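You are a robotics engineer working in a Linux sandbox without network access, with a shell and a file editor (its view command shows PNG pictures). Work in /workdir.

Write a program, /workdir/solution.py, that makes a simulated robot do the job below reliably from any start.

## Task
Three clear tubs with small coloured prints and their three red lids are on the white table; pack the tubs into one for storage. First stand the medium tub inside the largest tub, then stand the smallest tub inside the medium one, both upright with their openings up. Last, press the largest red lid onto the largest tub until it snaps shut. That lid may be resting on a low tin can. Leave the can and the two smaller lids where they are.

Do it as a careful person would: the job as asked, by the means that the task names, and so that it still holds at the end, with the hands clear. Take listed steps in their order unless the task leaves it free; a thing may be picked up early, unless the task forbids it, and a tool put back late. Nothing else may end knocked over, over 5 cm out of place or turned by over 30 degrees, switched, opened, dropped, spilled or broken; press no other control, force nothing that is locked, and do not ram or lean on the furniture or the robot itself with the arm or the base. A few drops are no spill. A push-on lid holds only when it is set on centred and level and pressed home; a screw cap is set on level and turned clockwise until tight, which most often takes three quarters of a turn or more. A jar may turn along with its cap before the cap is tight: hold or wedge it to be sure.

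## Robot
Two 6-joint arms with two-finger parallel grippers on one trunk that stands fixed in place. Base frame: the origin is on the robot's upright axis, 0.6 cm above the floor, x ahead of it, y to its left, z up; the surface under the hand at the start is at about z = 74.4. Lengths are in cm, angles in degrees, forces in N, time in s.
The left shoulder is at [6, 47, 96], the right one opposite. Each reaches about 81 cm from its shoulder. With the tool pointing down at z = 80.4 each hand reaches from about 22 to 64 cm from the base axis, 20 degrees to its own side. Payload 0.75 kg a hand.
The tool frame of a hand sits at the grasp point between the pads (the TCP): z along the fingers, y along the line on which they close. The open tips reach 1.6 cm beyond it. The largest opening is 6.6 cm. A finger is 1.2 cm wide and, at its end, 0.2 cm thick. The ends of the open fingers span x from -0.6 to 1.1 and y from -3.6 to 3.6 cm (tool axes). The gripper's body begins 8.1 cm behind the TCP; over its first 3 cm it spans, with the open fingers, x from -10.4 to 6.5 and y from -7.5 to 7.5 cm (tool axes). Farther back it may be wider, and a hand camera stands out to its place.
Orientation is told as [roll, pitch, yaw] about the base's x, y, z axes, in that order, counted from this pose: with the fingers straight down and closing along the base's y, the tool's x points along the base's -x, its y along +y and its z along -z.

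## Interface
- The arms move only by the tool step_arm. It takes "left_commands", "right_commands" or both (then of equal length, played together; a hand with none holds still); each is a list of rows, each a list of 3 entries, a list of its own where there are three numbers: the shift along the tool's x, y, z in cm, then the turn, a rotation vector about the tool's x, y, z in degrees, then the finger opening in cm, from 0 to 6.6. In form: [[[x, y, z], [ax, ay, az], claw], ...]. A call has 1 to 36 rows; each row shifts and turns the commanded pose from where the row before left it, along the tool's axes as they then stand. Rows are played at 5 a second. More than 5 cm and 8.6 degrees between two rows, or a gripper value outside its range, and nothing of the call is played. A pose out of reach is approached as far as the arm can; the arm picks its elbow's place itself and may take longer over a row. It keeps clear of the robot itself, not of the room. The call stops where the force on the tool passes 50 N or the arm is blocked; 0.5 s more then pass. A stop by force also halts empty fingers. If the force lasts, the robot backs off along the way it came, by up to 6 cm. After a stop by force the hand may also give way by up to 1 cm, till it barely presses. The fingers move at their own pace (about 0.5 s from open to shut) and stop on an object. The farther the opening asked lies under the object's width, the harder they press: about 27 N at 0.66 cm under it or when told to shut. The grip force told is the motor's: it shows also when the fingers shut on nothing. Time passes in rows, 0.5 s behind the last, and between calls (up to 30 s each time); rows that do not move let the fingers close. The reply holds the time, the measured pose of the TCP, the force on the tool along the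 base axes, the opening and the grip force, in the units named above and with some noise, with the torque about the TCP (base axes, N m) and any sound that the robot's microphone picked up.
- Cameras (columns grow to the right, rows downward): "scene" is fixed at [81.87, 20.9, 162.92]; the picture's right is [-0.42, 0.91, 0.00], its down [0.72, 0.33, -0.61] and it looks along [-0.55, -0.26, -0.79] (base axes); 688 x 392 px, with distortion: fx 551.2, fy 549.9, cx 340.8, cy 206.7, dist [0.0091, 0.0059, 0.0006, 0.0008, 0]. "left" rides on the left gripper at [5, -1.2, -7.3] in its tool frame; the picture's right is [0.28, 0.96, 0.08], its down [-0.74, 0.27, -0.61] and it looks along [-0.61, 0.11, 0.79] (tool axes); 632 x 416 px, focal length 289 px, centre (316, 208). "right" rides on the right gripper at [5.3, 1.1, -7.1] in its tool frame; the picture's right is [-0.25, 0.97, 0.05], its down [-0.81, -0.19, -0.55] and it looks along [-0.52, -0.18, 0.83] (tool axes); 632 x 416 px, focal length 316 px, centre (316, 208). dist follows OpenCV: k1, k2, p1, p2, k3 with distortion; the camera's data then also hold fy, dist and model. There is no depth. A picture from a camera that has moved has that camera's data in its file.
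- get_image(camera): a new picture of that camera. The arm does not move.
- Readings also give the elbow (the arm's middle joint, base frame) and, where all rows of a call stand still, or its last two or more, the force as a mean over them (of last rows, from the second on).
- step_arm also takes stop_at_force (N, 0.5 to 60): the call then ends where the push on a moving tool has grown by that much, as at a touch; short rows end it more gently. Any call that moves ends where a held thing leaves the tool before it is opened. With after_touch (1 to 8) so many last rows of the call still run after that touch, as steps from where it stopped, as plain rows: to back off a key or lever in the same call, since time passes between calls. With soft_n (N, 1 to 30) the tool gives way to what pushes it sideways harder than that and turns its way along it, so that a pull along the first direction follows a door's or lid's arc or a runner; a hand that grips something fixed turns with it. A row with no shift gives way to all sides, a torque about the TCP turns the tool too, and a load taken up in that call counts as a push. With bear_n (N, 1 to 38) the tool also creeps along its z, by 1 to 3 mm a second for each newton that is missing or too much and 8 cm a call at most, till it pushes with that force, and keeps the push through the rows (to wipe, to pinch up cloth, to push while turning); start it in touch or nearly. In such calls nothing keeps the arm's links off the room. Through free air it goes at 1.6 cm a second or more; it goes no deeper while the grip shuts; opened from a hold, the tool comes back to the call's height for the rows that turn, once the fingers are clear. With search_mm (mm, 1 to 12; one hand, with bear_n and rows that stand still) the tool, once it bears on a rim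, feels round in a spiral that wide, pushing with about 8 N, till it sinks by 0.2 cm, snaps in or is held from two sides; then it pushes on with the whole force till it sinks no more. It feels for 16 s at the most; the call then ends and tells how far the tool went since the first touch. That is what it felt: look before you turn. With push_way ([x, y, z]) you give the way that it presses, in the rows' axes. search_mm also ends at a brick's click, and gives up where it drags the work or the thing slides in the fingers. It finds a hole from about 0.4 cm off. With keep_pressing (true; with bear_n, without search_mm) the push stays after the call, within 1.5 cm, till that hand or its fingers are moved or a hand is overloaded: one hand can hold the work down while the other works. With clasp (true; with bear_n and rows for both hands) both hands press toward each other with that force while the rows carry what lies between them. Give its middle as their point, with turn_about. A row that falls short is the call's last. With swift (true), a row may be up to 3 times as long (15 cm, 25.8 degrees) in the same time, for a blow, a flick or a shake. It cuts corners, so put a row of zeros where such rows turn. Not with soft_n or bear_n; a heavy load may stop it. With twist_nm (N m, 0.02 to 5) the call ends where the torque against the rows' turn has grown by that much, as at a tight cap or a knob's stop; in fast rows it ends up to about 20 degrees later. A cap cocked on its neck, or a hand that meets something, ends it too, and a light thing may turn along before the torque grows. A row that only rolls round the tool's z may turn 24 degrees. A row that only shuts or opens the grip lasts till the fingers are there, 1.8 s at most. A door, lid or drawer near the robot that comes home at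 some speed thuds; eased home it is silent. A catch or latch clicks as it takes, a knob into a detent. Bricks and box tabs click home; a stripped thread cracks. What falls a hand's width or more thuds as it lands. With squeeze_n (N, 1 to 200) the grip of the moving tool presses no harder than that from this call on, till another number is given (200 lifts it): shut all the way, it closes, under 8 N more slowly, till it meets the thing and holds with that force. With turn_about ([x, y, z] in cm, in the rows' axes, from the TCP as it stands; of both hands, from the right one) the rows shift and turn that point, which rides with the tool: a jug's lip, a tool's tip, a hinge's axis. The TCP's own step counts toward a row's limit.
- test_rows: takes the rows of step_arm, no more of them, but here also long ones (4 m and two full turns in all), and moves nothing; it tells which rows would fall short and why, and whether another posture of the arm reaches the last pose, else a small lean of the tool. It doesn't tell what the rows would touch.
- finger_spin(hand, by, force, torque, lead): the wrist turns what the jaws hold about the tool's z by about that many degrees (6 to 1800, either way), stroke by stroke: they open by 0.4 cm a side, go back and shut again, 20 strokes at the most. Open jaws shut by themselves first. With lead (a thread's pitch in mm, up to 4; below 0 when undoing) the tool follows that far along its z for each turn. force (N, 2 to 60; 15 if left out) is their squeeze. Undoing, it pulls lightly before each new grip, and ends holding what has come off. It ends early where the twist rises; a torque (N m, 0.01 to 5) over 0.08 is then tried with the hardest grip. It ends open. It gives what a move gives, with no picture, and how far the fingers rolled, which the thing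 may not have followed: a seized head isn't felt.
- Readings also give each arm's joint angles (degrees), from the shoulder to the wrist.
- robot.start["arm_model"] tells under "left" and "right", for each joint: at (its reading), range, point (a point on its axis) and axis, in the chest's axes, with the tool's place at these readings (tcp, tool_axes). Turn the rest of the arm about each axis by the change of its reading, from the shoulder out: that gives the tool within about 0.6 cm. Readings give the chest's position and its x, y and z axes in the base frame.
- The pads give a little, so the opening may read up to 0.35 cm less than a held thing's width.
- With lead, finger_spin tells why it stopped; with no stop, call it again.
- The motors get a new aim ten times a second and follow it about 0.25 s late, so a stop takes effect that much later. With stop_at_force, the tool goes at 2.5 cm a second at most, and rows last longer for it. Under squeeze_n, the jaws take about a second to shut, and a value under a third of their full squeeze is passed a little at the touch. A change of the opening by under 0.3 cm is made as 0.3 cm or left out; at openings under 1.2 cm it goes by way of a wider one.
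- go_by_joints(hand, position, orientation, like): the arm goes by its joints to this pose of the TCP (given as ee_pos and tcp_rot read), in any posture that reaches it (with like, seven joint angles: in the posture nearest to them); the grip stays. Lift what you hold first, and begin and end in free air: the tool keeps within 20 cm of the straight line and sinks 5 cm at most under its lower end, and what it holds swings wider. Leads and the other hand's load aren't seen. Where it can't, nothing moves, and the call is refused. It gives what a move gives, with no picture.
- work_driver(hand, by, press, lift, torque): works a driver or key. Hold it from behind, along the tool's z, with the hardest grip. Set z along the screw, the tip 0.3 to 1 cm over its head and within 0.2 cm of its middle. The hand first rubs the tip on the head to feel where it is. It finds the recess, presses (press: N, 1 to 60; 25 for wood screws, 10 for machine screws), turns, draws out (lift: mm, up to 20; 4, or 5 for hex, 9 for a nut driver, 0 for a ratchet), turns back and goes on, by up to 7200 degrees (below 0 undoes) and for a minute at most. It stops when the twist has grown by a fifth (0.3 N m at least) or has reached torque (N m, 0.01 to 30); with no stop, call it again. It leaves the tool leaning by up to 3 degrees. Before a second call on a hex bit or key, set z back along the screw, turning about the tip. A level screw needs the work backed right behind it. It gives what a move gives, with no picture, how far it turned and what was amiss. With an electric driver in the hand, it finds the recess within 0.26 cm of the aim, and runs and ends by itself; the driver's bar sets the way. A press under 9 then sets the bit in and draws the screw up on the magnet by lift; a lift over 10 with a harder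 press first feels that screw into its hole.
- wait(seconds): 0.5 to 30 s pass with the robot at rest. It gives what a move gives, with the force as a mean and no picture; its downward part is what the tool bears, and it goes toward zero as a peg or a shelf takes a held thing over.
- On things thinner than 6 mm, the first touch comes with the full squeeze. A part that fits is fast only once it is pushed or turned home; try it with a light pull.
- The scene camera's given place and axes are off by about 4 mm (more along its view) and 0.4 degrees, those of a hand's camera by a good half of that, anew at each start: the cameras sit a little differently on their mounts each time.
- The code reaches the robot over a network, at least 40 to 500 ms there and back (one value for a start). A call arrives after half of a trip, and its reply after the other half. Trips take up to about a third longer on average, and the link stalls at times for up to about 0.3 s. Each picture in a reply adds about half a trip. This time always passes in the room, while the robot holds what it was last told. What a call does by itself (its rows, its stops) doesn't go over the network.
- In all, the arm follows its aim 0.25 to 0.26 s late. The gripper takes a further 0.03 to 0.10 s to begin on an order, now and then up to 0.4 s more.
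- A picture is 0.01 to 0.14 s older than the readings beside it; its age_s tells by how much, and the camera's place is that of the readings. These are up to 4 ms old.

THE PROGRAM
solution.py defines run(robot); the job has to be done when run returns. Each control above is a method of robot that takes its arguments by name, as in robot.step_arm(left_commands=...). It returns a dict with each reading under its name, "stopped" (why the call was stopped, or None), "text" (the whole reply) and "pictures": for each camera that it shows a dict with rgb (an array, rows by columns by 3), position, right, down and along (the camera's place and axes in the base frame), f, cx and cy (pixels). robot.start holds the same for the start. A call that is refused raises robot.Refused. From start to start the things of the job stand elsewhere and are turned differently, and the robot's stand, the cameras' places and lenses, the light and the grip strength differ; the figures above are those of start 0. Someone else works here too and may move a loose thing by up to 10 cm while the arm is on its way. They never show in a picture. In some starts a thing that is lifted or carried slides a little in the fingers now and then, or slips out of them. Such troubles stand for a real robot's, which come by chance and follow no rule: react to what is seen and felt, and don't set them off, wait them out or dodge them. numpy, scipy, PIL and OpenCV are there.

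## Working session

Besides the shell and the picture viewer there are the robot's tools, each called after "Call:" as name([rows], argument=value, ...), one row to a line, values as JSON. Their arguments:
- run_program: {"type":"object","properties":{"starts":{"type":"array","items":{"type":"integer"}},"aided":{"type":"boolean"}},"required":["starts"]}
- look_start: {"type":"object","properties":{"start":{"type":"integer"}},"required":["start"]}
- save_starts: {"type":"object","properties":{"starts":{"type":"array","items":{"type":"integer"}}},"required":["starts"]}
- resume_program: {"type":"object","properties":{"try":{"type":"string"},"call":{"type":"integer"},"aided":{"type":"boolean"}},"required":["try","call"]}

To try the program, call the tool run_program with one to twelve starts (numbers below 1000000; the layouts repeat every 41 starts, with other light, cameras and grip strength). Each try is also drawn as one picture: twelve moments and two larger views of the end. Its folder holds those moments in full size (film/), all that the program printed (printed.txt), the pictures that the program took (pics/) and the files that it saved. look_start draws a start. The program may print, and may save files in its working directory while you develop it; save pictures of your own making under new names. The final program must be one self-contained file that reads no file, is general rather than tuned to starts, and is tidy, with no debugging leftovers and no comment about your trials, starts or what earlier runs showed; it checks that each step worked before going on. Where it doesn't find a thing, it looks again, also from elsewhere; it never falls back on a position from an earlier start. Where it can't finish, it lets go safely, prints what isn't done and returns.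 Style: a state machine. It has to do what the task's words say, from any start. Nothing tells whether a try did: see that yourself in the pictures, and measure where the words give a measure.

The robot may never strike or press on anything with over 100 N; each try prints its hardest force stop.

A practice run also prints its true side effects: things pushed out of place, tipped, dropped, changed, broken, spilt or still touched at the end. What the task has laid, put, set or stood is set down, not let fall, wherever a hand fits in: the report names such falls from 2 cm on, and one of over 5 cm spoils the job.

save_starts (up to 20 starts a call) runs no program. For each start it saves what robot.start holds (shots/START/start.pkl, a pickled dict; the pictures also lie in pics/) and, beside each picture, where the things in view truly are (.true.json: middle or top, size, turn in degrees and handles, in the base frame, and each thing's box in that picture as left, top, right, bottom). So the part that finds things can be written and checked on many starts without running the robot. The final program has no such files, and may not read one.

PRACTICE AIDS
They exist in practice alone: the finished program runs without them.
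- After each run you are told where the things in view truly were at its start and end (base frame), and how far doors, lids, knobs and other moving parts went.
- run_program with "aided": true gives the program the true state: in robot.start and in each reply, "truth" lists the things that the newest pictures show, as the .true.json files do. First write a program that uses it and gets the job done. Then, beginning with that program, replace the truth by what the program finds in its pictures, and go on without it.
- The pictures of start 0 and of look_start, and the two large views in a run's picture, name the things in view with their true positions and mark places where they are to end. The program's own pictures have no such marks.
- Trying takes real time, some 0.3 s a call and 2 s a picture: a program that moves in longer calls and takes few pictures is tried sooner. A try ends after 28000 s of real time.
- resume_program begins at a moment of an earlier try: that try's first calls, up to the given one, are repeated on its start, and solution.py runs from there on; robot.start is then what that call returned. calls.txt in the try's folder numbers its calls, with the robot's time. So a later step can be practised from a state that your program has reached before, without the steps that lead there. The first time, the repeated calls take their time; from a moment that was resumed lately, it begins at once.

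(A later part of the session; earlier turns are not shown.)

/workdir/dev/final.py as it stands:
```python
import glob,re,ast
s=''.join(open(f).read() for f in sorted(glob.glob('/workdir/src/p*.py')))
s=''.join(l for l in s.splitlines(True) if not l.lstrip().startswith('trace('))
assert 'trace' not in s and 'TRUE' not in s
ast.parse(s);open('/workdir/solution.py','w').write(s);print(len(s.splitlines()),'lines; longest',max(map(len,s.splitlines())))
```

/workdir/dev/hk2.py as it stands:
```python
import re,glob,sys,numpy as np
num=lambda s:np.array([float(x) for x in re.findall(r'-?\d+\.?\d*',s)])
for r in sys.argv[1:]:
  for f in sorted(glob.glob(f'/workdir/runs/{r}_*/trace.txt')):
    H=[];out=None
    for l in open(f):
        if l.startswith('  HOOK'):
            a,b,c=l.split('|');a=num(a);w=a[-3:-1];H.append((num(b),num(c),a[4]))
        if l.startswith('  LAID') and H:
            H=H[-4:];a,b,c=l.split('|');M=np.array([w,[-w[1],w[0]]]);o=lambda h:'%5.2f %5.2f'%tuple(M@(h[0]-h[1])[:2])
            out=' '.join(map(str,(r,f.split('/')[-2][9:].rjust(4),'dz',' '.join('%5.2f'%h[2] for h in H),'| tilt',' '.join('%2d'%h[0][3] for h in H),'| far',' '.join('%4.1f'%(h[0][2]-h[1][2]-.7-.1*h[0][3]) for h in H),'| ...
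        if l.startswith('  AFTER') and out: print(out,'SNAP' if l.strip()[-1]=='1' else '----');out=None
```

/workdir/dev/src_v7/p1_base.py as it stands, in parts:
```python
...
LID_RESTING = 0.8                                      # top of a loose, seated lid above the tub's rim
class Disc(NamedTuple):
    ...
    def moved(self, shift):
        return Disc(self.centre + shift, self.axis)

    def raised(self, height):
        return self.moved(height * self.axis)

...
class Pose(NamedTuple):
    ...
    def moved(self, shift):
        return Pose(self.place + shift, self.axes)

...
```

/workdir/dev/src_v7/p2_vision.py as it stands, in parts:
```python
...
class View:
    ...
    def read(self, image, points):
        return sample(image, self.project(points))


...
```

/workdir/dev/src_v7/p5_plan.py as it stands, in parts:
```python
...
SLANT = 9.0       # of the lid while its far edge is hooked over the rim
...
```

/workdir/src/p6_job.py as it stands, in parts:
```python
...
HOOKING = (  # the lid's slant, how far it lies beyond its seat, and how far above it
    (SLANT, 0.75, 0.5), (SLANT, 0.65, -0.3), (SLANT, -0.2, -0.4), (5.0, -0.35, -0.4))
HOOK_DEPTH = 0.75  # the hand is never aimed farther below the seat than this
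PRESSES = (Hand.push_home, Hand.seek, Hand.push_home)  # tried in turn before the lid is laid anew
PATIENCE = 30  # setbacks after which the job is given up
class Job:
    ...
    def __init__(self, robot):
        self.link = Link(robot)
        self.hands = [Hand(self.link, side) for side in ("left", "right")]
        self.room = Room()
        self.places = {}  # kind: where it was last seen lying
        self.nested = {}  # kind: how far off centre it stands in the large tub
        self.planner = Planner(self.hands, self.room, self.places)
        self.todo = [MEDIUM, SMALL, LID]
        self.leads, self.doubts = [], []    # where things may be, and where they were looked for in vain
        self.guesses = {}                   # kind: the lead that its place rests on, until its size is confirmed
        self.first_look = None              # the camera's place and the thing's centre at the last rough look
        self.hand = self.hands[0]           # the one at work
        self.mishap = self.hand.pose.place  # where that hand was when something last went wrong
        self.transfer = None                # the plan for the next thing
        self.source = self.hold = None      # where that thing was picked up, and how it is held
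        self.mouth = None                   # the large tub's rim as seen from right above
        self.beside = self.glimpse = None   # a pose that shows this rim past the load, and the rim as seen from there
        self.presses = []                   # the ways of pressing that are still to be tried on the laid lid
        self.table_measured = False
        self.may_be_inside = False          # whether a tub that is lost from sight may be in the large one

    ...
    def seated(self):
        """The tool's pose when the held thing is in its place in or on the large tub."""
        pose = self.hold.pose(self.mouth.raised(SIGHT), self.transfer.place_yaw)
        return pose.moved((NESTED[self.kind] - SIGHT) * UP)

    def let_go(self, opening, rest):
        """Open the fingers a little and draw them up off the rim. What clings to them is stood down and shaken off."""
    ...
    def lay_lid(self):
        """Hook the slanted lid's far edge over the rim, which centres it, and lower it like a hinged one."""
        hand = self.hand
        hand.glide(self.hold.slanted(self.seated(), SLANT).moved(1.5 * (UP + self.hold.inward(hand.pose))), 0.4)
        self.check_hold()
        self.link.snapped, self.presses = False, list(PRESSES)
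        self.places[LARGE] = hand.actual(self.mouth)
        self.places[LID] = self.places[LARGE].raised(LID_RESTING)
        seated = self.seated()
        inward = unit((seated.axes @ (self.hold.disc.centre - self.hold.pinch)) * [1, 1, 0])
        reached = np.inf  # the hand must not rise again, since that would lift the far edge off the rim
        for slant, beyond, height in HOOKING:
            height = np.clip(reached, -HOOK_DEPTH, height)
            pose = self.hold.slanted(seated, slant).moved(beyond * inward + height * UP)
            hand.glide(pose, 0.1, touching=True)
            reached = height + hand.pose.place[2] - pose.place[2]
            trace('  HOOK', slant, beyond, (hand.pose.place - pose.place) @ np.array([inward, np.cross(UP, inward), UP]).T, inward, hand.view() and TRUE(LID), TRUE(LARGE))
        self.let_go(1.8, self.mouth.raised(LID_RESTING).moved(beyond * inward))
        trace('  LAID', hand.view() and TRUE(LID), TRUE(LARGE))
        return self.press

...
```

Call:
run_program(starts=[1061,1020,141,143,145,200,241,167,168,169,170,171], aided=true)

```text
start 1061: the program ran to its end; ended at 177 s after 125 calls; force stops 0; side effects: none; picture: runs/053_start1061/film.png
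truly, at the start (base frame, cm): medium printed tub middle [50.2, -12.0, 76.9], turned 162.0 degrees; tub large top [48.3, 4.1, 74.4], turned 130.0 degrees; small printed tub middle [23.4, -8.8, 76.3], turned -12.0 degrees; tub medium top [50.2, -12.0, 74.4], turned 162.0 degrees; large printed tub middle [48.3, 4.1, 77.5], turned 130.0 degrees; large lid middle [52.5, 20.5, 78.0], turned -102.0 degrees; can of tuna middle [52.5, 20.5, 76.0], turned -102.0 degrees; small lid middle [63.8, -1.8, 74.6], turned -45.0 degrees; medium lid middle [67.1, -19.3, 74.6], turned -105.0 degrees
truly, at the end (base frame, cm): medium printed tub middle [46.5, 3.7, 77.2], turned -141.0 degrees; large printed tub middle [47.0, 3.5, 77.5], turned 134.0 degrees
truly, parts that move: kitchen scale tare button slides from 0 (shut) to 2 (open) mm: -0 at the start, -0 to -0 on the way, -0 at the end
Done: the tubs are nested and the lid is snapped on.

start 1020: the program ran to its end; ended at 540 s after 293 calls; force stops 0; side effects: none; picture: runs/053_start1020/film.png
truly, at the start (base frame, cm): medium printed tub middle [50.2, -12.0, 76.9], turned 162.0 degrees; tub large top [48.3, 4.1, 74.4], turned 130.0 degrees; small printed tub middle [23.4, -8.8, 76.3], turned -12.0 degrees; tub medium top [50.2, -12.0, 74.4], turned 162.0 degrees; large printed tub middle [48.3, 4.1, 77.5], turned 130.0 degrees; large lid middle [52.5, 20.5, 78.0], turned -102.0 degrees; can of tuna middle [52.5, 20.5, 76.0], turned -102.0 degrees; kitchen scale tare button middle [30.1, 50.0, 76.0], slid to -0.0 (shut 0.0, open 0.2)
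truly, at the end (base frame, cm): large printed tub middle [47.1, 3.3, 77.5], turned 128.0 degrees; kitchen scale tare button middle [30.1, 50.0, 76.0], slid to -0.0 (shut 0.0, open 0.2); kitchen scale middle [33.5, 59.6, 75.0], turned -52.0 degrees
truly, parts that move: kitchen scale tare button slides from 0 (shut) to 2 (open) mm: -0 at the start, -0 to -0 on the way, -0 at the end
approach: the medium tub is not seen where it was
carry: the large tub has moved
carry: the left arm stopped in row 6 (left hand): the held thing left the tool; the commanded pose is now the measured one
approach: the large lid lies otherwise than planned for
grasp: the left arm stopped in row 5 (left hand): the held thing left the tool; the commanded pose is now the measured one
approach: the large lid lies otherwise than planned for
grasp: the fingers do not get down over the large lid
grasp: the fingers do not get down over the large lid
Done: the tubs are nested and the lid is snapped on.

start 141: the program ran to its end; ended at 208 s after 146 calls; force stops 0; side effects: none; picture: runs/053_start141/film.png
truly, at the start (base frame, cm): medium printed tub middle [48.4, -21.4, 78.3], turned -52.0 degrees; tub large top [47.5, 5.8, 75.8], turned -76.0 degrees; small printed tub middle [26.3, 0.3, 77.7], turned 38.0 degrees; tub medium top [48.4, -21.4, 75.8], turned -52.0 degrees; large printed tub middle [47.5, 5.8, 78.9], turned -76.0 degrees; large lid middle [40.0, 31.6, 79.5], turned -141.0 degrees; small lid middle [61.6, -4.1, 76.0], turned -119.0 degrees; funnel middle [71.4, 9.2, 81.8], turned -38.0 degrees; medium lid middle [65.8, -23.2, 76.0], turned -65.0 degrees
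truly, at the end (base frame, cm): large printed tub middle [46.9, 6.3, 78.9], turned -75.0 degrees; kitchen scale tare button middle [22.2, 63.2, 77.4], slid to -0.0 (shut 0.0, open 0.2); can of tuna middle [40.1, 31.6, 77.4], turned -141.0 degrees; porridge oats box middle [58.8, -48.3, 85.8], turned 77.0 degrees; kitchen scale middle [28.8, 71.1, 76.4], turned -72.0 degrees
truly, parts that move: kitchen scale tare button slides from 0 (shut) to 2 (open) mm: -0 at the start, -0 to -0 on the way, -0 at the end; washing-up liquid pump slides from 0 (shut) to 13 (open) mm: -0 at the start, -0 to -0 on the way, -0 at the end
approach: the medium tub is not seen where it was
Done: the tubs are nested and the lid is snapped on.

start 143: the program ran to its end; ended at 250 s after 129 calls; force stops 0; side effects: none; picture: runs/053_start143/film.png
truly, at the start (base frame, cm): medium printed tub middle [42.2, -31.0, 78.0], turned -82.0 degrees; tub large top [48.3, -6.1, 75.5], turned -87.0 degrees; small printed tub middle [26.1, -14.9, 77.4], turned -149.0 degrees; tub medium top [42.2, -31.0, 75.5], turned -82.0 degrees; large printed tub middle [48.3, -6.1, 78.6], turned -87.0 degrees; large lid middle [44.1, 23.8, 79.2], turned -67.0 degrees; can of tuna middle [44.1, 23.8, 77.1], turned -67.0 degrees; kitchen roll middle [69.3, -7.1, 86.7], turned -173.0 degrees; small lid middle [60.7, -22.7, 75.7], turned -93.0 degrees
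truly, at the end (base frame, cm): medium printed tub middle [48.3, -5.9, 78.3], turned -59.0 degrees; small printed tub middle [48.4, -6.6, 78.0], turned -3.0 degrees; tub medium top [48.3, -5.9, 75.8], turned -59.0 degrees; large printed tub middle [48.1, -5.6, 78.6], turned -87.0 degrees; porridge oats box middle [51.9, -56.5, 86.1], turned -24.0 degrees; kitchen scale tare button middle [26.6, 60.9, 77.1], slid to -0.0 (shut 0.0, open 0.2); kitchen scale middle [35.4, 66.1, 76.1], turned -92.0 degrees; can of tuna middle [44.4, 23.6, 77.1], turned -67.0 degrees
truly, parts that move: kitchen scale tare button slides from 0 (shut) to 2 (open) mm: -0 at the start, -0 to -0 on the way, -0 at the end
Done: the tubs are nested and the lid is snapped on.

start 145: the program ran to its end; ended at 233 s after 148 calls; force stops 0; side effects: none; picture: runs/053_start145/film.png
truly, at the start (base frame, cm): medium printed tub middle [45.9, -22.0, 77.9], turned 146.0 degrees; tub large top [49.3, -2.1, 75.4], turned 121.0 degrees; small printed tub middle [26.7, 7.3, 77.3], turned 114.0 degrees; tub medium top [45.9, -22.0, 75.4], turned 146.0 degrees; large printed tub middle [49.3, -2.1, 78.5], turned 121.0 degrees; large lid middle [43.9, 26.5, 79.1], turned -130.0 degrees; small lid middle [64.9, 2.0, 75.6], turned -122.0 degrees; medium lid middle [66.1, -17.0, 75.6], turned -99.0 degrees
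truly, at the end (base frame, cm): medium printed tub middle [50.2, -2.1, 78.2], turned 153.0 degrees; small printed tub middle [50.8, -2.4, 77.9], turned 64.0 degrees; large printed tub middle [49.6, -2.0, 78.5], turned 118.0 degrees; can of tuna middle [43.9, 26.5, 77.0], turned -130.0 degrees
approach: the small tub is not seen where it was
Done: the tubs are nested and the lid is snapped on.

start 200: the program ran to its end; ended at 376 s after 269 calls; force stops 3, the hardest at 58 N; side effects: none; picture: runs/053_start200/film.png
truly, at the start (base frame, cm): medium printed tub middle [50.2, -12.0, 76.9], turned 162.0 degrees; tub large top [48.3, 4.1, 74.4], turned 130.0 degrees; small printed tub middle [23.4, -8.8, 76.3], turned -12.0 degrees; tub medium top [50.2, -12.0, 74.4], turned 162.0 degrees; large printed tub middle [48.3, 4.1, 77.5], turned 130.0 degrees; large lid middle [52.5, 20.5, 78.0], turned -102.0 degrees; can of tuna middle [52.5, 20.5, 76.0], turned -102.0 degrees; medium lid middle [67.1, -19.3, 74.6], turned -105.0 degrees; small lid middle [63.8, -1.8, 74.6], turned -45.0 degrees
truly, at the end (base frame, cm): medium printed tub middle [48.3, 4.3, 77.2], turned -99.0 degrees; small printed tub middle [47.8, 4.1, 76.9], turned 21.0 degrees; large printed tub middle [48.2, 3.9, 77.5], turned 126.0 degrees; kitchen scale tare button middle [30.1, 50.0, 76.0], slid to -0.0 (shut 0.0, open 0.2); kitchen scale middle [33.5, 59.6, 75.0], turned -52.0 degrees
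truly, parts that move: kitchen scale tare button slides from 0 (shut) to 2 (open) mm: -0 at the start, -0 to -0 on the way, -0 at the end
approach: the medium tub is not seen where it was
press: the lid does not snap
press: the lid does not snap
press: the lid does not snap
press: the lid does not snap
Done: the tubs are nested and the lid is snapped on.

start 241: the program ran to its end; ended at 226 s after 149 calls; force stops 0; side effects: none; picture: runs/053_start241/film.png
truly, at the start (base frame, cm): medium printed tub middle [50.2, -12.0, 76.9], turned 162.0 degrees; tub large top [48.3, 4.1, 74.4], turned 130.0 degrees; small printed tub middle [23.4, -8.8, 76.3], turned -12.0 degrees; tub medium top [50.2, -12.0, 74.4], turned 162.0 degrees; large printed tub middle [48.3, 4.1, 77.5], turned 130.0 degrees; large lid middle [52.5, 20.5, 78.0], turned -102.0 degrees; can of tuna middle [52.5, 20.5, 76.0], turned -102.0 degrees; kitchen scale tare button middle [30.1, 50.0, 76.0], slid to -0.0 (shut 0.0, open 0.2)
truly, at the end (base frame, cm): medium printed tub middle [48.3, 4.6, 77.2], turned 158.0 degrees; large printed tub middle [48.1, 4.4, 77.5], turned 129.0 degrees; kitchen scale tare button middle [30.1, 50.0, 76.0], slid to -0.0 (shut 0.0, open 0.2); kitchen scale middle [33.5, 59.6, 75.0], turned -52.0 degrees
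truly, parts that move: kitchen scale tare button slides from 0 (shut) to 2 (open) mm: -0 at the start, -0 to -0 on the way, -0 at the end
approach: the small tub is not seen where it was
Done: the tubs are nested and the lid is snapped on.

start 167: the program ran to its end; ended at 171 s after 126 calls; force stops 0; side effects: none; picture: runs/053_start167/film.png
truly, at the start (base frame, cm): medium printed tub middle [44.9, -3.7, 76.8], turned 106.0 degrees; tub large top [41.2, 16.0, 74.3], turned 72.0 degrees; small printed tub middle [24.6, -9.4, 76.2], turned -6.0 degrees; tub medium top [44.9, -3.7, 74.3], turned 106.0 degrees; large printed tub middle [41.2, 16.0, 77.4], turned 72.0 degrees; large lid middle [39.6, 32.8, 78.0], turned -114.0 degrees; can of tuna middle [39.6, 32.8, 75.9], turned -114.0 degrees; small lid middle [57.5, 3.6, 74.5], turned -140.0 degrees; medium lid middle [60.3, -12.6, 74.5], turned -122.0 degrees; kitchen scale tare button middle [22.8, 62.4, 75.9], slid to -0.0 (shut 0.0, open 0.2); kitchen scale middle [28.9, 70.7, 74.9], turned -69.0 degrees
truly, at the end (base frame, cm): medium printed tub middle [41.1, 15.9, 77.1], turned 147.0 degrees; tub large top [40.8, 16.0, 74.3], turned 71.0 degrees; small printed tub middle [40.9, 15.5, 76.8], turned -13.0 degrees; large printed tub middle [40.8, 16.0, 77.4], turned 71.0 degrees; can of tuna middle [39.6, 32.8, 75.9], turned -114.0 degrees; kitchen scale tare button middle [22.8, 62.4, 75.9], slid to -0.0 (shut 0.0, open 0.2); kitchen scale middle [28.9, 70.7, 74.9], turned -69.0 degrees; large lid middle [40.8, 16.0, 80.6], turned -132.0 degrees
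truly, parts that move: kitchen scale tare button slides from 0 (shut) to 2 (open) mm: -0 at the start, -0 to -0 on the way, -0 at the end
Done: the tubs are nested and the lid is snapped on.

start 168: the program ran to its end; ended at 272 s after 174 calls; force stops 0; side effects: none; picture: runs/053_start168/film.png
truly, at the start (base frame, cm): medium printed tub middle [60.6, 20.0, 77.3], turned 33.0 degrees; tub large top [43.4, 49.8, 74.8], turned -19.0 degrees; small printed tub middle [43.8, 27.4, 76.7], turned 75.0 degrees; tub medium top [60.6, 20.0, 74.8], turned 33.0 degrees; large printed tub middle [43.4, 49.8, 77.9], turned -19.0 degrees; large lid middle [24.3, 42.8, 78.5], turned -43.0 degrees
truly, at the end (base frame, cm): large lid middle [43.6, 49.3, 81.1], turned -16.0 degrees; can of tuna middle [23.9, 44.6, 76.4], turned -45.0 degrees
grasp: the left arm stopped in row 3 (left hand): the held thing left the tool; the commanded pose is now the measured one
grasp: the left arm stopped in row 4 (left hand): the held thing left the tool; the commanded pose is now the measured one
Done: the tubs are nested and the lid is snapped on.

start 169: the program ran to its end; ended at 211 s after 146 calls; force stops 0; side effects: none; picture: runs/053_start169/film.png
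truly, at the start (base frame, cm): medium printed tub middle [15.8, -65.7, 78.6], turned 91.0 degrees; tub large top [50.7, -51.4, 76.1], turned 43.0 degrees; small printed tub middle [27.5, -34.4, 78.0], turned 103.0 degrees; tub medium top [15.8, -65.7, 76.1], turned 91.0 degrees; large printed tub middle [50.7, -51.4, 79.2], turned 43.0 degrees; porridge oats box middle [-9.8, -77.3, 86.5], turned -124.0 degrees; large lid middle [52.6, -22.6, 79.7], turned -121.0 degrees; washing-up liquid pump middle [34.5, -62.0, 93.7], slid to -0.0 (shut 0.0, open 1.3); kitchen scale tare button middle [61.5, 14.8, 77.7], slid to -0.0 (shut 0.0, open 0.2); medium lid middle [34.2, -79.9, 76.2], turned -120.0 degrees; washing-up liquid middle [35.5, -61.4, 83.1], turned -58.0 degrees
truly, at the end (base frame, cm): medium printed tub middle [50.3, -51.5, 78.9], turned -142.0 degrees; large printed tub middle [50.1, -51.1, 79.2], turned 43.0 degrees; washing-up liquid pump middle [34.5, -62.0, 93.7], slid to -0.0 (shut 0.0, open 1.3); washing-up liquid middle [35.5, -61.4, 83.1], turned -58.0 degrees; large lid middle [50.1, -51.1, 82.3], turned -154.0 degrees; small lid middle [49.0, -68.6, 76.2], turned -114.0 degrees; can of tuna middle [52.6, -22.6, 77.7], turned -121.0 degrees
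truly, parts that move: washing-up liquid pump slides from 0 (shut) to 13 (open) mm: -0 at the start, -0 to -0 on the way, -0 at the end; kitchen scale tare button slides from 0 (shut) to 2 (open) mm: -0 at the start, -0 to -0 on the way, -0 at the end
approach: the medium tub is not seen where it was
Done: the tubs are nested and the lid is snapped on.

start 170: the program ran to its end; ended at 297 s after 181 calls; force stops 0; side effects: none; picture: runs/053_start170/film.png
truly, at the start (base frame, cm): medium printed tub middle [45.4, -33.8, 77.6], turned 16.0 degrees; tub large top [44.8, -9.8, 75.1], turned 176.0 degrees; small printed tub middle [24.0, -13.3, 77.0], turned 110.0 degrees; tub medium top [45.4, -33.8, 75.1], turned 16.0 degrees; large printed tub middle [44.8, -9.8, 78.2], turned 176.0 degrees; large lid middle [42.7, 18.4, 78.8], turned -101.0 degrees; can of tuna middle [42.7, 18.4, 76.7], turned -101.0 degrees; small lid middle [62.4, -18.8, 75.3], turned -131.0 degrees; medium lid middle [61.1, -38.3, 75.3], turned -46.0 degrees; kitchen roll middle [56.2, -55.6, 86.3], turned -53.0 degrees; funnel middle [71.1, -4.5, 81.1], turned -163.0 degrees; porridge oats box middle [41.8, -61.7, 85.8], turned -109.0 degrees
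truly, at the end (base frame, cm): medium printed tub middle [44.2, -9.9, 77.9], turned 61.0 degrees; large printed tub middle [44.3, -10.1, 78.2], turned 165.0 degrees; porridge oats box middle [41.8, -61.7, 85.8], turned -109.0 degrees; kitchen roll middle [56.2, -55.6, 86.3], turned -53.0 degrees; kitchen scale middle [42.5, 60.3, 75.7], turned -104.0 degrees; can of tuna middle [42.8, 18.1, 76.7], turned -102.0 degrees
approach: the medium tub is not seen where it was
grasp: the right arm stopped in row 8 (right hand): the held thing left the tool; the commanded pose is now the measured one
approach: the large lid lies otherwise than planned for
Done: the tubs are nested and the lid is snapped on.

start 171: the program ran to its end; ended at 165 s after 126 calls; force stops 0; side effects: none; picture: runs/053_start171/film.png
truly, at the start (base frame, cm): medium printed tub middle [18.6, -109.4, 78.6], turned -149.0 degrees; tub large top [47.5, -84.0, 76.1], turned 2.0 degrees; small printed tub middle [11.2, -92.6, 78.0], turned 59.0 degrees; tub medium top [18.6, -109.4, 76.1], turned -149.0 degrees; large printed tub middle [47.5, -84.0, 79.2], turned 2.0 degrees; washing-up liquid pump middle [43.5, -61.3, 93.7], slid to -0.0 (shut 0.0, open 1.3); washing-up liquid middle [43.2, -60.2, 83.2], turned 17.0 degrees; funnel middle [60.4, -55.6, 82.1], turned -122.0 degrees; large lid middle [60.8, -73.6, 79.8], turned -125.0 degrees
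truly, at the end (base frame, cm): medium printed tub middle [47.1, -83.7, 78.9], turned -92.0 degrees; tub large top [46.9, -83.3, 76.1], turned 1.0 degrees; small printed tub middle [47.6, -83.3, 78.6], turned 100.0 degrees; tub medium top [47.1, -83.7, 76.4], turned -92.0 degrees; large printed tub middle [46.9, -83.3, 79.2], turned 1.0 degrees; washing-up liquid pump middle [43.5, -61.3, 93.7], slid to -0.0 (shut 0.0, open 1.3); washing-up liquid middle [43.2, -60.2, 83.2], turned 17.0 degrees; funnel middle [60.4, -55.6, 82.1], turned -122.0 degrees
truly, parts that move: washing-up liquid pump slides from 0 (shut) to 13 (open) mm: -0 at the start, -0 to -0 on the way, -0 at the end
Done: the tubs are nested and the lid is snapped on.
```

```bash
cd /workdir/dev; python3 hk2.py 053 | head -30; grep "HOOK\|LAID\|AFTER" ../runs/053_start200/trace.txt | cut -c1-170 | head -20
```

```text
053 1020 dz -0.28 -0.09 -0.15 -0.14 | tilt  8  5  4  0 | far  0.1  0.0  0.1  0.1 | low -0.08  0.06 end -0.08  0.06 laid  0.00  0.00 SNAP
053 1061 dz  0.02 -0.24 -0.06 -0.04 | tilt  8  7  7  3 | far  0.7  0.0 -0.1  0.0 | low  0.47  0.17 end  0.10 -0.03 laid  0.00  0.00 SNAP
053  141 dz  0.03 -0.08  0.03  0.03 | tilt  8  7  6  1 | far  0.8 -0.0  0.2  0.4 | low  0.58 -0.20 end  0.06 -0.22 laid -0.03 -0.20 SNAP
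053  143 dz  0.03 -0.10 -0.01 -0.21 | tilt  9  8  7  3 | far  0.8  0.0  0.2  0.1 | low  0.50 -0.07 end  0.00  0.00 laid  0.00  0.00 SNAP
053  145 dz  0.10  0.01 -0.02  0.05 | tilt  9  8  7  3 | far  0.8  0.0  0.1  0.2 | low  0.69 -0.16 end  0.00  0.00 laid  0.00  0.00 SNAP
053  167 dz -0.06 -0.09 -0.00 -0.02 | tilt  9  8  8  3 | far  0.6  0.0  0.0  0.1 | low  0.70  0.30 end  0.14  0.00 laid  0.14  0.00 SNAP
053  168 dz -0.03 -0.14 -0.04 -0.06 | tilt  8  7  7  3 | far  0.7  0.1  0.1  0.1 | low  0.55  0.31 end  0.07  0.07 laid  0.00  0.00 SNAP
053  169 dz -0.16 -0.08 -0.05 -0.01 | tilt  8  8  8  3 | far  0.6 -0.1 -0.1  0.0 | low  0.49 -0.15 end  0.13 -0.18 laid  0.13 -0.18 SNAP
053  170 dz  0.08  0.07  0.06 -0.09 | tilt  8  8  8  3 | far  1.1  0.2  0.1  0.0 | low  0.92  0.06 end  0.07  0.07 laid  0.00  0.00 SNAP
053  171 dz  0.11 -0.09 -0.06 -0.07 | tilt  8  7  6  2 | far  0.8  0.0  0.2  0.0 | low  0.72  0.25 end  0.01  0.10 laid  0.01  0.10 SNAP
053  200 dz -0.34 -0.26  0.07  0.03 | tilt  8  6  4  1 | far  0.4 -0.0  0.5  0.5 | low  0.47  0.17 end -0.44 -0.08 laid -0.57 -0.14 ----
053  200 dz -0.35 -0.17 -0.03 -0.04 | tilt  8  7  5  1 | far  0.3  0.0  0.3  0.4 | low  0.43  0.10 end -0.24 -0.15 laid -0.24 -0.15 ----
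053  241 dz  0.02 -0.06 -0.07  0.01 | tilt  9  9  8  4 | far  0.8 -0.1  0.0 -0.1 | low  0.80 -0.11 end  0.22 -0.02 laid  0.19  0.08 SNAP
  HOOK 9.0 0.75 [ 0.01  0.09 -0.34] [ 0.96  0.29 -0.  ] | true [48.8, 4.4] 82.7 tilt 8 | true [48.3, 4.1] 80.8 tilt 0
  HOOK 9.0 0.65 [-0.03  0.11 -0.26] [ 0.96  0.29 -0.  ] | true [48.7, 4.4] 82.1 tilt 6 | true [48.3, 4.1] 80.8 tilt 0
  HOOK 9.0 -0.2 [ 0.01 -0.    0.07] [ 0.96  0.29 -0.  ] | true [48.0, 4.0] 82.4 tilt 4 | true [48.3, 4.1] 80.8 tilt 0
  HOOK 5.0 -0.35 [0.07 0.01 0.03] [ 0.96  0.29 -0.  ] | true [47.9, 3.9] 82.1 tilt 1 | true [48.3, 4.1] 80.8 tilt 0
  LAID | true [47.8, 3.8] 81.8 tilt 3 | true [48.3, 4.1] 80.8 tilt 0
  AFTER | true [47.7, 3.9] 81.8 tilt 3 | true [48.3, 4.1] 80.8 tilt 0 0
  AFTER | true [47.7, 4.0] 81.8 tilt 3 | true [48.3, 4.3] 80.8 tilt 0 0
  AFTER | true [47.7, 4.0] 81.8 tilt 3 | true [48.2, 4.3] 80.8 tilt 0 0
  HOOK 9.0 0.75 [-0.04  0.16 -0.35] [ 0.97  0.23 -0.  ] | true [48.9, 4.4] 82.6 tilt 8 | true [48.5, 4.0] 80.8 tilt 0
  HOOK 9.0 0.65 [ 0.05  0.08 -0.17] [ 0.97  0.23 -0.  ] | true [48.9, 4.2] 82.2 tilt 7 | true [48.5, 4.0] 80.8 tilt 0
  HOOK 9.0 -0.2 [ 0.09  0.07 -0.03] [ 0.97  0.23 -0.  ] | true [48.2, 4.0] 82.3 tilt 5 | true [48.2, 4.0] 80.8 tilt 0
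  HOOK 5.0 -0.35 [ 0.1   0.03 -0.04] [ 0.97  0.23 -0.  ] | true [48.0, 3.8] 82.0 tilt 1 | true [48.2, 4.0] 80.8 tilt 0
  LAID | true [48.0, 3.8] 81.7 tilt 2 | true [48.2, 4.0] 80.8 tilt 0
  AFTER | true [47.9, 3.9] 81.7 tilt 2 | true [48.1, 4.1] 80.8 tilt 0 0
  AFTER | true [48.2, 3.9] 81.1 tilt 0 | true [48.2, 3.9] 80.8 tilt 0 1
```

```bash
cd /workdir; python3 - <<'E'
f='src/p6_job.py';s=open(f).read()
def sub(a,b):
    global s
    assert s.count(a)==1,a;s=s.replace(a,b)
sub('(SLANT, -0.2, -0.4), (5.0, -0.35, -0.4))','(SLANT, -0.05, -0.4), (5.0, -0.15, -0.4))')
sub('PRESSES = (','AIMS = (0.0, 0.25, -0.2)  # shifts of the whole hooking beyond the seat, taken in turn when the lid is laid anew\nPRESSES = (')
sub('''        self.table_measured = False
''','''        self.layings = 0                    # how often the lid has been laid on the tub
        self.table_measured = False
''')
sub('''        reached = np.inf  #''','''        seated = seated.moved(AIMS[self.layings % len(AIMS)] * inward)
        reached = np.inf  #''')
sub('''        self.let_go(1.8, self.mouth.raised(LID_RESTING).moved(beyond * inward))
''','''        self.layings += 1
        self.let_go(1.8, self.mouth.raised(LID_RESTING))
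''')
open(f,'w').write(s)
E
sed -n '/def lay_lid/,/def press/p' src/p6_job.py | grep -v trace; sh dev/mk.sh 'PATIENCE=16'
```

```text
    def lay_lid(self):
        """Hook the slanted lid's far edge over the rim, which centres it, and lower it like a hinged one."""
        hand = self.hand
        hand.glide(self.hold.slanted(self.seated(), SLANT).moved(1.5 * (UP + self.hold.inward(hand.pose))), 0.4)
        self.check_hold()
        self.link.snapped, self.presses = False, list(PRESSES)
        self.places[LARGE] = hand.actual(self.mouth)
        self.places[LID] = self.places[LARGE].raised(LID_RESTING)
        seated = self.seated()
        inward = unit((seated.axes @ (self.hold.disc.centre - self.hold.pinch)) * [1, 1, 0])
        seated = seated.moved(AIMS[self.layings % len(AIMS)] * inward)
        reached = np.inf  # the hand must not rise again, since that would lift the far edge off the rim
        for slant, beyond, height in HOOKING:
            height = np.clip(reached, -HOOK_DEPTH, height)
            pose = self.hold.slanted(seated, slant).moved(beyond * inward + height * UP)
            hand.glide(pose, 0.1, touching=True)
            reached = height + hand.pose.place[2] - pose.place[2]
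        self.layings += 1
        self.let_go(1.8, self.mouth.raised(LID_RESTING))
        return self.press

    def press(self):
```

Call:
run_program(starts=[200,1061,282,323,141,172,173,178], aided=true)

```text
start 200: the program ran to its end; ended at 196 s after 146 calls; force stops 0; side effects: none; picture: runs/054_start200/film.png
truly, at the start (base frame, cm): medium printed tub middle [50.2, -12.0, 76.9], turned 162.0 degrees; tub large top [48.3, 4.1, 74.4], turned 130.0 degrees; small printed tub middle [23.4, -8.8, 76.3], turned -12.0 degrees; tub medium top [50.2, -12.0, 74.4], turned 162.0 degrees; large printed tub middle [48.3, 4.1, 77.5], turned 130.0 degrees; large lid middle [52.5, 20.5, 78.0], turned -102.0 degrees; can of tuna middle [52.5, 20.5, 76.0], turned -102.0 degrees; medium lid middle [67.1, -19.3, 74.6], turned -105.0 degrees; small lid middle [63.8, -1.8, 74.6], turned -45.0 degrees
truly, at the end (base frame, cm): medium printed tub middle [48.3, 4.0, 77.2], turned 142.0 degrees; small printed tub middle [47.7, 3.6, 76.9], turned 22.0 degrees; large printed tub middle [48.1, 4.1, 77.5], turned 130.0 degrees; kitchen scale tare button middle [30.1, 50.0, 76.0], slid to -0.0 (shut 0.0, open 0.2); kitchen scale middle [33.5, 59.6, 75.0], turned -52.0 degrees
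truly, parts that move: kitchen scale tare button slides from 0 (shut) to 2 (open) mm: -0 at the start, -0 to -0 on the way, -0 at the end
approach: the medium tub is not seen where it was
Done: the tubs are nested and the lid is snapped on.

start 1061: the program ran to its end; ended at 221 s after 159 calls; force stops 0; side effects: none; picture: runs/054_start1061/film.png
truly, at the start (base frame, cm): medium printed tub middle [50.2, -12.0, 76.9], turned 162.0 degrees; tub large top [48.3, 4.1, 74.4], turned 130.0 degrees; small printed tub middle [23.4, -8.8, 76.3], turned -12.0 degrees; tub medium top [50.2, -12.0, 74.4], turned 162.0 degrees; large printed tub middle [48.3, 4.1, 77.5], turned 130.0 degrees; large lid middle [52.5, 20.5, 78.0], turned -102.0 degrees; can of tuna middle [52.5, 20.5, 76.0], turned -102.0 degrees; small lid middle [63.8, -1.8, 74.6], turned -45.0 degrees; medium lid middle [67.1, -19.3, 74.6], turned -105.0 degrees
truly, at the end (base frame, cm): medium printed tub middle [47.1, 4.2, 77.2], turned -148.0 degrees; large printed tub middle [47.5, 4.0, 77.5], turned 130.0 degrees
truly, parts that move: kitchen scale tare button slides from 0 (shut) to 2 (open) mm: -0 at the start, -0 to -0 on the way, -0 at the end
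carry: the large tub has moved
Done: the tubs are nested and the lid is snapped on.

start 282: the program ran to its end; ended at 239 s after 145 calls; force stops 0; side effects: none; picture: runs/054_start282/film.png
truly, at the start (base frame, cm): medium printed tub middle [50.2, -12.0, 76.9], turned 162.0 degrees; tub large top [48.3, 4.1, 74.4], turned 130.0 degrees; small printed tub middle [23.4, -8.8, 76.3], turned -12.0 degrees; tub medium top [50.2, -12.0, 74.4], turned 162.0 degrees; large printed tub middle [48.3, 4.1, 77.5], turned 130.0 degrees; large lid middle [52.5, 20.5, 78.0], turned -102.0 degrees; can of tuna middle [52.5, 20.5, 76.0], turned -102.0 degrees; small lid middle [63.8, -1.8, 74.6], turned -45.0 degrees; medium lid middle [67.1, -19.3, 74.6], turned -105.0 degrees; kitchen scale tare button middle [30.1, 50.0, 76.0], slid to -0.0 (shut 0.0, open 0.2)
truly, at the end (base frame, cm): medium printed tub middle [48.1, 4.4, 77.2], turned 154.0 degrees; large printed tub middle [47.8, 4.2, 77.5], turned 130.0 degrees
truly, parts that move: kitchen scale tare button slides from 0 (shut) to 2 (open) mm: -0 at the start, -0 to -0 on the way, -0 at the end
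approach: the medium tub is not seen where it was
Done: the tubs are nested and the lid is snapped on.

start 323: the program ran to its end; ended at 560 s after 359 calls; force stops 4, the hardest at 51 N; side effects: none; picture: runs/054_start323/film.png
truly, at the start (base frame, cm): medium printed tub middle [50.2, -12.0, 76.9], turned 162.0 degrees; tub large top [48.3, 4.1, 74.4], turned 130.0 degrees; small printed tub middle [23.4, -8.8, 76.3], turned -12.0 degrees; tub medium top [50.2, -12.0, 74.4], turned 162.0 degrees; large printed tub middle [48.3, 4.1, 77.5], turned 130.0 degrees; large lid middle [52.5, 20.5, 78.0], turned -102.0 degrees; medium lid middle [67.1, -19.3, 74.6], turned -105.0 degrees; small lid middle [63.8, -1.8, 74.6], turned -45.0 degrees
truly, at the end (base frame, cm): large printed tub middle [48.5, 6.9, 77.5], turned 128.0 degrees; kitchen scale tare button middle [30.0, 50.0, 76.0], slid to -0.0 (shut 0.0, open 0.2); kitchen scale middle [33.5, 59.6, 75.0], turned -52.0 degrees
truly, parts that move: kitchen scale tare button slides from 0 (shut) to 2 (open) mm: -0 at the start, -0 to -0 on the way, -0 at the end
approach: the medium tub is not seen where it was
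press: the lid does not snap
press: the lid does not snap
press: the lid does not snap
press: the lid does not snap
press: the lid does not snap
press: the lid does not snap
Done: the tubs are nested and the lid is snapped on.

start 141: the program ran to its end; ended at 180 s after 127 calls; force stops 0; side effects: none; picture: runs/054_start141/film.png
truly, at the start (base frame, cm): medium printed tub middle [48.4, -21.4, 78.3], turned -52.0 degrees; tub large top [47.5, 5.8, 75.8], turned -76.0 degrees; small printed tub middle [26.3, 0.3, 77.7], turned 38.0 degrees; tub medium top [48.4, -21.4, 75.8], turned -52.0 degrees; large printed tub middle [47.5, 5.8, 78.9], turned -76.0 degrees; large lid middle [40.0, 31.6, 79.5], turned -141.0 degrees; small lid middle [61.6, -4.1, 76.0], turned -119.0 degrees; funnel middle [71.4, 9.2, 81.8], turned -38.0 degrees; medium lid middle [65.8, -23.2, 76.0], turned -65.0 degrees
truly, at the end (base frame, cm): large printed tub middle [47.1, 6.2, 78.9], turned -76.0 degrees; kitchen scale tare button middle [22.2, 63.2, 77.4], slid to -0.0 (shut 0.0, open 0.2); can of tuna middle [40.2, 31.5, 77.4], turned -141.0 degrees; porridge oats box middle [58.8, -48.3, 85.8], turned 77.0 degrees; kitchen scale middle [28.8, 71.1, 76.4], turned -72.0 degrees
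truly, parts that move: kitchen scale tare button slides from 0 (shut) to 2 (open) mm: -0 at the start, -0 to -0 on the way, -0 at the end; washing-up liquid pump slides from 0 (shut) to 13 (open) mm: -0 at the start, -0 to -0 on the way, -0 at the end
Done: the tubs are nested and the lid is snapped on.

start 172: the program ran to its end; ended at 256 s after 165 calls; force stops 0; side effects: none; picture: runs/054_start172/film.png
truly, at the start (base frame, cm): medium printed tub middle [34.6, -11.1, 78.6], turned -108.0 degrees; tub large top [34.6, 4.6, 76.1], turned -83.0 degrees; small printed tub middle [21.9, -11.9, 78.0], turned 97.0 degrees; tub medium top [34.6, -11.1, 76.1], turned -108.0 degrees; large printed tub middle [34.6, 4.6, 79.2], turned -83.0 degrees; large lid middle [47.9, 29.6, 79.7], turned -130.0 degrees; can of tuna middle [47.9, 29.6, 77.7], turned -130.0 degrees; small lid middle [52.0, -0.9, 76.2], turned -142.0 degrees; medium lid middle [54.7, -20.6, 76.2], turned -130.0 degrees
truly, at the end (base frame, cm): medium printed tub middle [34.2, 4.4, 78.9], turned -96.0 degrees; large printed tub middle [34.1, 4.8, 79.2], turned -82.0 degrees; porridge oats box middle [47.1, -57.0, 85.8], turned -71.0 degrees; washing-up liquid pump middle [56.5, -41.6, 93.7], slid to -0.0 (shut 0.0, open 1.3); kitchen scale tare button middle [25.8, 63.6, 77.7], slid to -0.0 (shut 0.0, open 0.2); washing-up liquid middle [57.3, -40.8, 83.1], turned -43.0 degrees; kitchen scale middle [34.4, 69.1, 76.7], turned -90.0 degrees; can of tuna middle [47.9, 29.6, 77.7], turned -130.0 degrees
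truly, parts that move: washing-up liquid pump slides from 0 (shut) to 13 (open) mm: -0 at the start, -0 to -0 on the way, -0 at the end; kitchen scale tare button slides from 0 (shut) to 2 (open) mm: -0 at the start, -0 to -0 on the way, -0 at the end
carry: the left arm stopped in row 10 (left hand): the held thing left the tool; the commanded pose is now the measured one
approach: the large lid lies otherwise than planned for
Done: the tubs are nested and the lid is snapped on.

start 173: the program ran to its end; ended at 286 s after 168 calls; force stops 0; side effects: none; picture: runs/054_start173/film.png
truly, at the start (base frame, cm): medium printed tub middle [73.7, 46.6, 78.7], turned -44.0 degrees; tub large top [60.1, 58.2, 76.2], turned -56.0 degrees; small printed tub middle [65.7, 38.5, 78.1], turned 128.0 degrees; tub medium top [73.7, 46.6, 76.2], turned -44.0 degrees; large printed tub middle [60.1, 58.2, 79.3], turned -56.0 degrees; funnel middle [41.5, 73.9, 82.2], turned 83.0 degrees
truly, at the end (base frame, cm): medium printed tub middle [59.8, 57.8, 79.0], turned -89.0 degrees; large printed tub middle [59.8, 58.0, 79.3], turned -57.0 degrees; funnel middle [41.5, 73.9, 82.2], turned 83.0 degrees; large lid middle [59.8, 58.0, 82.5], turned -85.0 degrees
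approach: the large lid lies otherwise than planned for
grasp: the left arm stopped in row 1 (left hand): the held thing left the tool; the commanded pose is now the measured one
Done: the tubs are nested and the lid is snapped on.

start 178: the program ran to its end; ended at 269 s after 182 calls; force stops 0; side effects: none; picture: runs/054_start178/film.png
truly, at the start (base frame, cm): medium printed tub middle [62.6, -29.1, 77.5], turned -152.0 degrees; tub large top [54.4, -6.6, 75.0], turned -62.0 degrees; small printed tub middle [39.3, -1.0, 76.9], turned -31.0 degrees; tub medium top [62.6, -29.1, 75.0], turned -152.0 degrees; large printed tub middle [54.4, -6.6, 78.1], turned -62.0 degrees; large lid middle [52.4, 14.9, 78.7], turned -50.0 degrees; can of tuna middle [52.4, 14.9, 76.6], turned -50.0 degrees; washing-up liquid pump middle [65.4, -46.9, 92.6], slid to -0.0 (shut 0.0, open 1.3); funnel middle [68.5, 18.4, 81.0], turned 75.0 degrees; washing-up liquid middle [66.1, -45.9, 82.1], turned -36.0 degrees
truly, at the end (base frame, cm): medium printed tub middle [54.4, -6.5, 77.8], turned -123.0 degrees; tub large top [54.6, -6.8, 75.0], turned -63.0 degrees; small printed tub middle [54.8, -6.9, 77.5], turned -39.0 degrees; tub medium top [54.4, -6.5, 75.3], turned -123.0 degrees; large printed tub middle [54.6, -6.8, 78.1], turned -63.0 degrees; porridge oats box middle [49.9, -67.4, 84.7], turned -93.0 degrees; washing-up liquid pump middle [65.4, -46.9, 92.6], slid to -0.0 (shut 0.0, open 1.3); washing-up liquid middle [66.1, -45.9, 82.1], turned -36.0 degrees
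truly, parts that move: washing-up liquid pump slides from 0 (shut) to 13 (open) mm: -0 at the start, -0 to -0 on the way, -0 at the end; kitchen scale tare button slides from 0 (shut) to 2 (open) mm: -0 at the start, -0 to -0 on the way, -0 at the end
grasp: the right arm stopped in row 5 (right hand): the held thing left the tool; the commanded pose is now the measured one
approach: the large lid lies otherwise than planned for
Done: the tubs are nested and the lid is snapped on.
```

```bash
cd /workdir/dev; python3 hk2.py 054 | head -30; grep "HOOK\|LAID\|AFTER" ../runs/054_start323/trace.txt | cut -c1-170 | head -24; awk '/STATE scout/{n++} n==3' ../runs/054_start323/trace.txt | grep "saw large tub\|held\|STATE" | head -24 | cut -c1-150
```

```text
054 1061 dz -0.15 -0.08 -0.08  0.07 | tilt  8  8  7  3 | far  0.6 -0.1  0.0  0.1 | low  0.57  0.13 end  0.03  0.10 laid  0.00  0.00 SNAP
054  141 dz  0.02  0.02 -0.06 -0.10 | tilt  8  7  6  3 | far  0.8  0.1  0.1  0.0 | low  0.69 -0.11 end  0.08 -0.11 laid  0.08 -0.11 SNAP
054  172 dz  0.01 -0.03 -0.07 -0.03 | tilt  8  7  6  2 | far  0.7  0.0  0.2  0.1 | low  0.53  0.07 end  0.09  0.05 laid  0.00  0.00 SNAP
054  173 dz  0.06  0.05  0.10 -0.16 | tilt  9  9  8  3 | far  0.8  0.0  0.1  0.1 | low  0.67  0.28 end  0.09  0.11 laid  0.09  0.11 SNAP
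054  178 dz -0.10 -0.03 -0.15  0.04 | tilt  7  7  6  0 | far  0.7 -0.0 -0.0  0.3 | low  0.50 -0.03 end  0.08  0.06 laid  0.08  0.06 SNAP
054  200 dz  0.10  0.03  0.17  0.13 | tilt  8  8  7  3 | far  0.8  0.0  0.2  0.3 | low  0.66  0.11 end  0.00  0.00 laid  0.00  0.00 SNAP
054  282 dz -0.13 -0.01  0.06  0.02 | tilt  9  8  7  3 | far  0.5  0.0  0.1  0.2 | low  0.56  0.16 end  0.10 -0.03 laid  0.00  0.00 SNAP
054  323 dz -0.41  0.09 -0.01 -0.18 | tilt  9  9  8  1 | far  0.2 -0.1 -0.1  0.2 | low  0.80 -0.13 end  0.42 -0.27 laid  0.46 -0.36 ----
054  323 dz -0.11 -0.06 -0.09 -0.05 | tilt  8  8  6  0 | far  0.6 -0.1  0.1  0.4 | low  0.83 -0.24 end  0.35 -0.09 laid  0.35 -0.09 ----
054  323 dz  0.23  0.01 -0.01 -0.00 | tilt  8  8  7  3 | far  1.0  0.0  0.0  0.0 | low  0.33 -0.24 end  0.05 -0.13 laid  0.00  0.00 SNAP
  HOOK 9.0 0.75 [-0.11 -0.1  -0.41] [-0.35 -0.94  0.  ] | true [47.6, 3.5] 82.6 tilt 9 | true [48.1, 4.1] 80.8 tilt 0
  HOOK 9.0 0.65 [0.02 0.04 0.09] [-0.35 -0.94  0.  ] | true [47.7, 3.4] 82.3 tilt 9 | true [48.1, 4.1] 80.8 tilt 0
  HOOK 9.0 -0.05 [-0.03  0.01 -0.01] [-0.35 -0.94  0.  ] | true [47.9, 4.1] 82.2 tilt 8 | true [48.2, 4.5] 80.8 tilt 0
  HOOK 5.0 -0.15 [-0.01  0.03 -0.18] [-0.35 -0.94  0.  ] | true [47.8, 4.2] 81.8 tilt 1 | true [48.2, 4.5] 80.8 tilt 0
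  LAID | true [47.6, 4.1] 81.8 tilt 3 | true [48.1, 4.4] 80.8 tilt 0
  AFTER | true [47.3, 4.4] 81.8 tilt 3 | true [47.9, 4.7] 80.8 tilt 0 0
  AFTER | true [47.8, 4.8] 81.8 tilt 3 | true [48.8, 5.4] 80.8 tilt 0 0
  AFTER | true [48.0, 5.4] 81.8 tilt 3 | true [49.0, 5.9] 80.8 tilt 0 0
  HOOK 9.0 0.75 [-0.07 -0.1  -0.11] [-0.33 -0.95  0.  ] | true [48.5, 6.0] 82.9 tilt 8 | true [49.0, 6.7] 80.8 tilt 0
  HOOK 9.0 0.65 [ 0.02 -0.12 -0.06] [-0.33 -0.95  0.  ] | true [48.5, 6.0] 82.2 tilt 8 | true [49.0, 6.7] 80.8 tilt 0
  HOOK 9.0 -0.05 [-0.06 -0.14 -0.09] [-0.33 -0.95  0.  ] | true [48.8, 6.6] 82.2 tilt 6 | true [49.1, 6.8] 80.8 tilt 0
  HOOK 5.0 -0.15 [ 0.09 -0.03 -0.05] [-0.33 -0.95  0.  ] | true [48.7, 6.6] 81.9 tilt 0 | true [48.9, 6.9] 80.8 tilt 0
  LAID | true [48.6, 6.2] 81.7 tilt 2 | true [48.8, 6.5] 80.8 tilt 0
  AFTER | true [48.5, 6.5] 81.7 tilt 2 | true [48.7, 6.7] 80.8 tilt 0 0
  AFTER | true [48.2, 6.0] 81.8 tilt 2 | true [48.4, 6.4] 80.8 tilt 0 0
  AFTER | true [47.9, 6.2] 81.8 tilt 2 | true [48.2, 6.6] 80.8 tilt 0 0
  HOOK 9.0 0.75 [-0.17  0.12  0.23] [-0.92 -0.38  0.  ] | true [48.1, 6.6] 83.3 tilt 8 | true [48.4, 6.7] 80.8 tilt 0
  HOOK 9.0 0.65 [-0.06 -0.18  0.01] [-0.92 -0.38  0.  ] | true [48.0, 6.8] 82.3 tilt 8 | true [48.4, 6.7] 80.8 tilt 0
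  HOOK 9.0 -0.05 [ 0.12 -0.01 -0.01] [-0.92 -0.38  0.  ] | true [48.5, 6.9] 82.2 tilt 7 | true [48.6, 6.8] 80.8 tilt 0
  HOOK 5.0 -0.15 [ 0.03  0.06 -0.  ] [-0.92 -0.38  0.  ] | true [48.7, 6.9] 81.8 tilt 3 | true [48.8, 6.8] 80.8 tilt 0
  LAID | true [48.8, 6.8] 81.5 tilt 0 | true [48.8, 6.8] 80.8 tilt 0
  AFTER | true [48.5, 6.9] 81.1 tilt 0 | true [48.5, 6.9] 80.8 tilt 0 1
STATE scout 93.3
  saw large tub [47.76  3.71 81.49] [2.72 4.38] | true [48.1, 4.1] 80.8 tilt 0
  saw large tub [48.27  4.09 81.61] [4.09 5.4 ] | true [48.1, 4.1] 80.8 tilt 0
  saw large tub [48.37  4.14 81.57] [3.83 4.84] | true [48.1, 4.1] 80.8 tilt 0
  saw large tub [47.81  4.01 81.17] [3.48 3.11] | true [48.1, 4.1] 80.8 tilt 0
STATE approach 103.1
STATE grasp 111.3
  held (([ 0.28, -0.01,  0.05]), ([-1.1 ,  0.07, -0.35])) | true [25.5, -9.0] 87.8 tilt 4
STATE carry 118.0
  held (([0.27, 0.05, 0.11]), ([1.08, 1.29, 0.38])) | true [42.1, 0.5] 88.5 tilt 6
  saw large tub [47.8   3.95 81.2 ] [ 4.1 -0.4] | true [48.1, 4.1] 80.8 tilt 0
STATE nest 121.3
  held (([0.4 , 0.45, 0.47]), ([5.57, 3.74, 2.27])) | true [48.8, 3.6] 86.8 tilt 5
  held (([0.26, 0.13, 0.21]), ([-1.47,  1.33, -0.44])) | true [47.9, 3.2] 80.7 tilt 10
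STATE inspect 138.0
  saw large tub [48.11  3.73 81.84] [2.79 4.42] | true [48.1, 4.1] 80.8 tilt 0
STATE plan 138.0
```

```bash
cd /workdir; mkdir -p dev/src_v8; cp src/*.py dev/src_v8/; python3 dev/final.py; python3 -c "import solution"; cp solution.py dev/final_v8.py; grep -n "truth\|pickle\|open(" solution.py | head; sed -n '/^INSET/,/^PATIENCE/p' solution.py
```

```text
1547 lines; longest 120
INSET = 1.3  # the fingers shut so far inside the rim of a lid on the can, where they cannot tip it
HOOKING = (  # the lid's slant, how far it lies beyond its seat, and how far above it
    (SLANT, 0.75, 0.5), (SLANT, 0.65, -0.3), (SLANT, -0.05, -0.4), (5.0, -0.15, -0.4))
HOOK_DEPTH = 0.75  # the hand is never aimed farther below the seat than this
AIMS = (0.0, 0.25, -0.2)  # shifts of the whole hooking beyond the seat, taken in turn when the lid is laid anew
PRESSES = (Hand.push_home, Hand.seek, Hand.push_home)  # tried in turn before the lid is laid anew
PATIENCE = 30  # setbacks after which the job is given up
```

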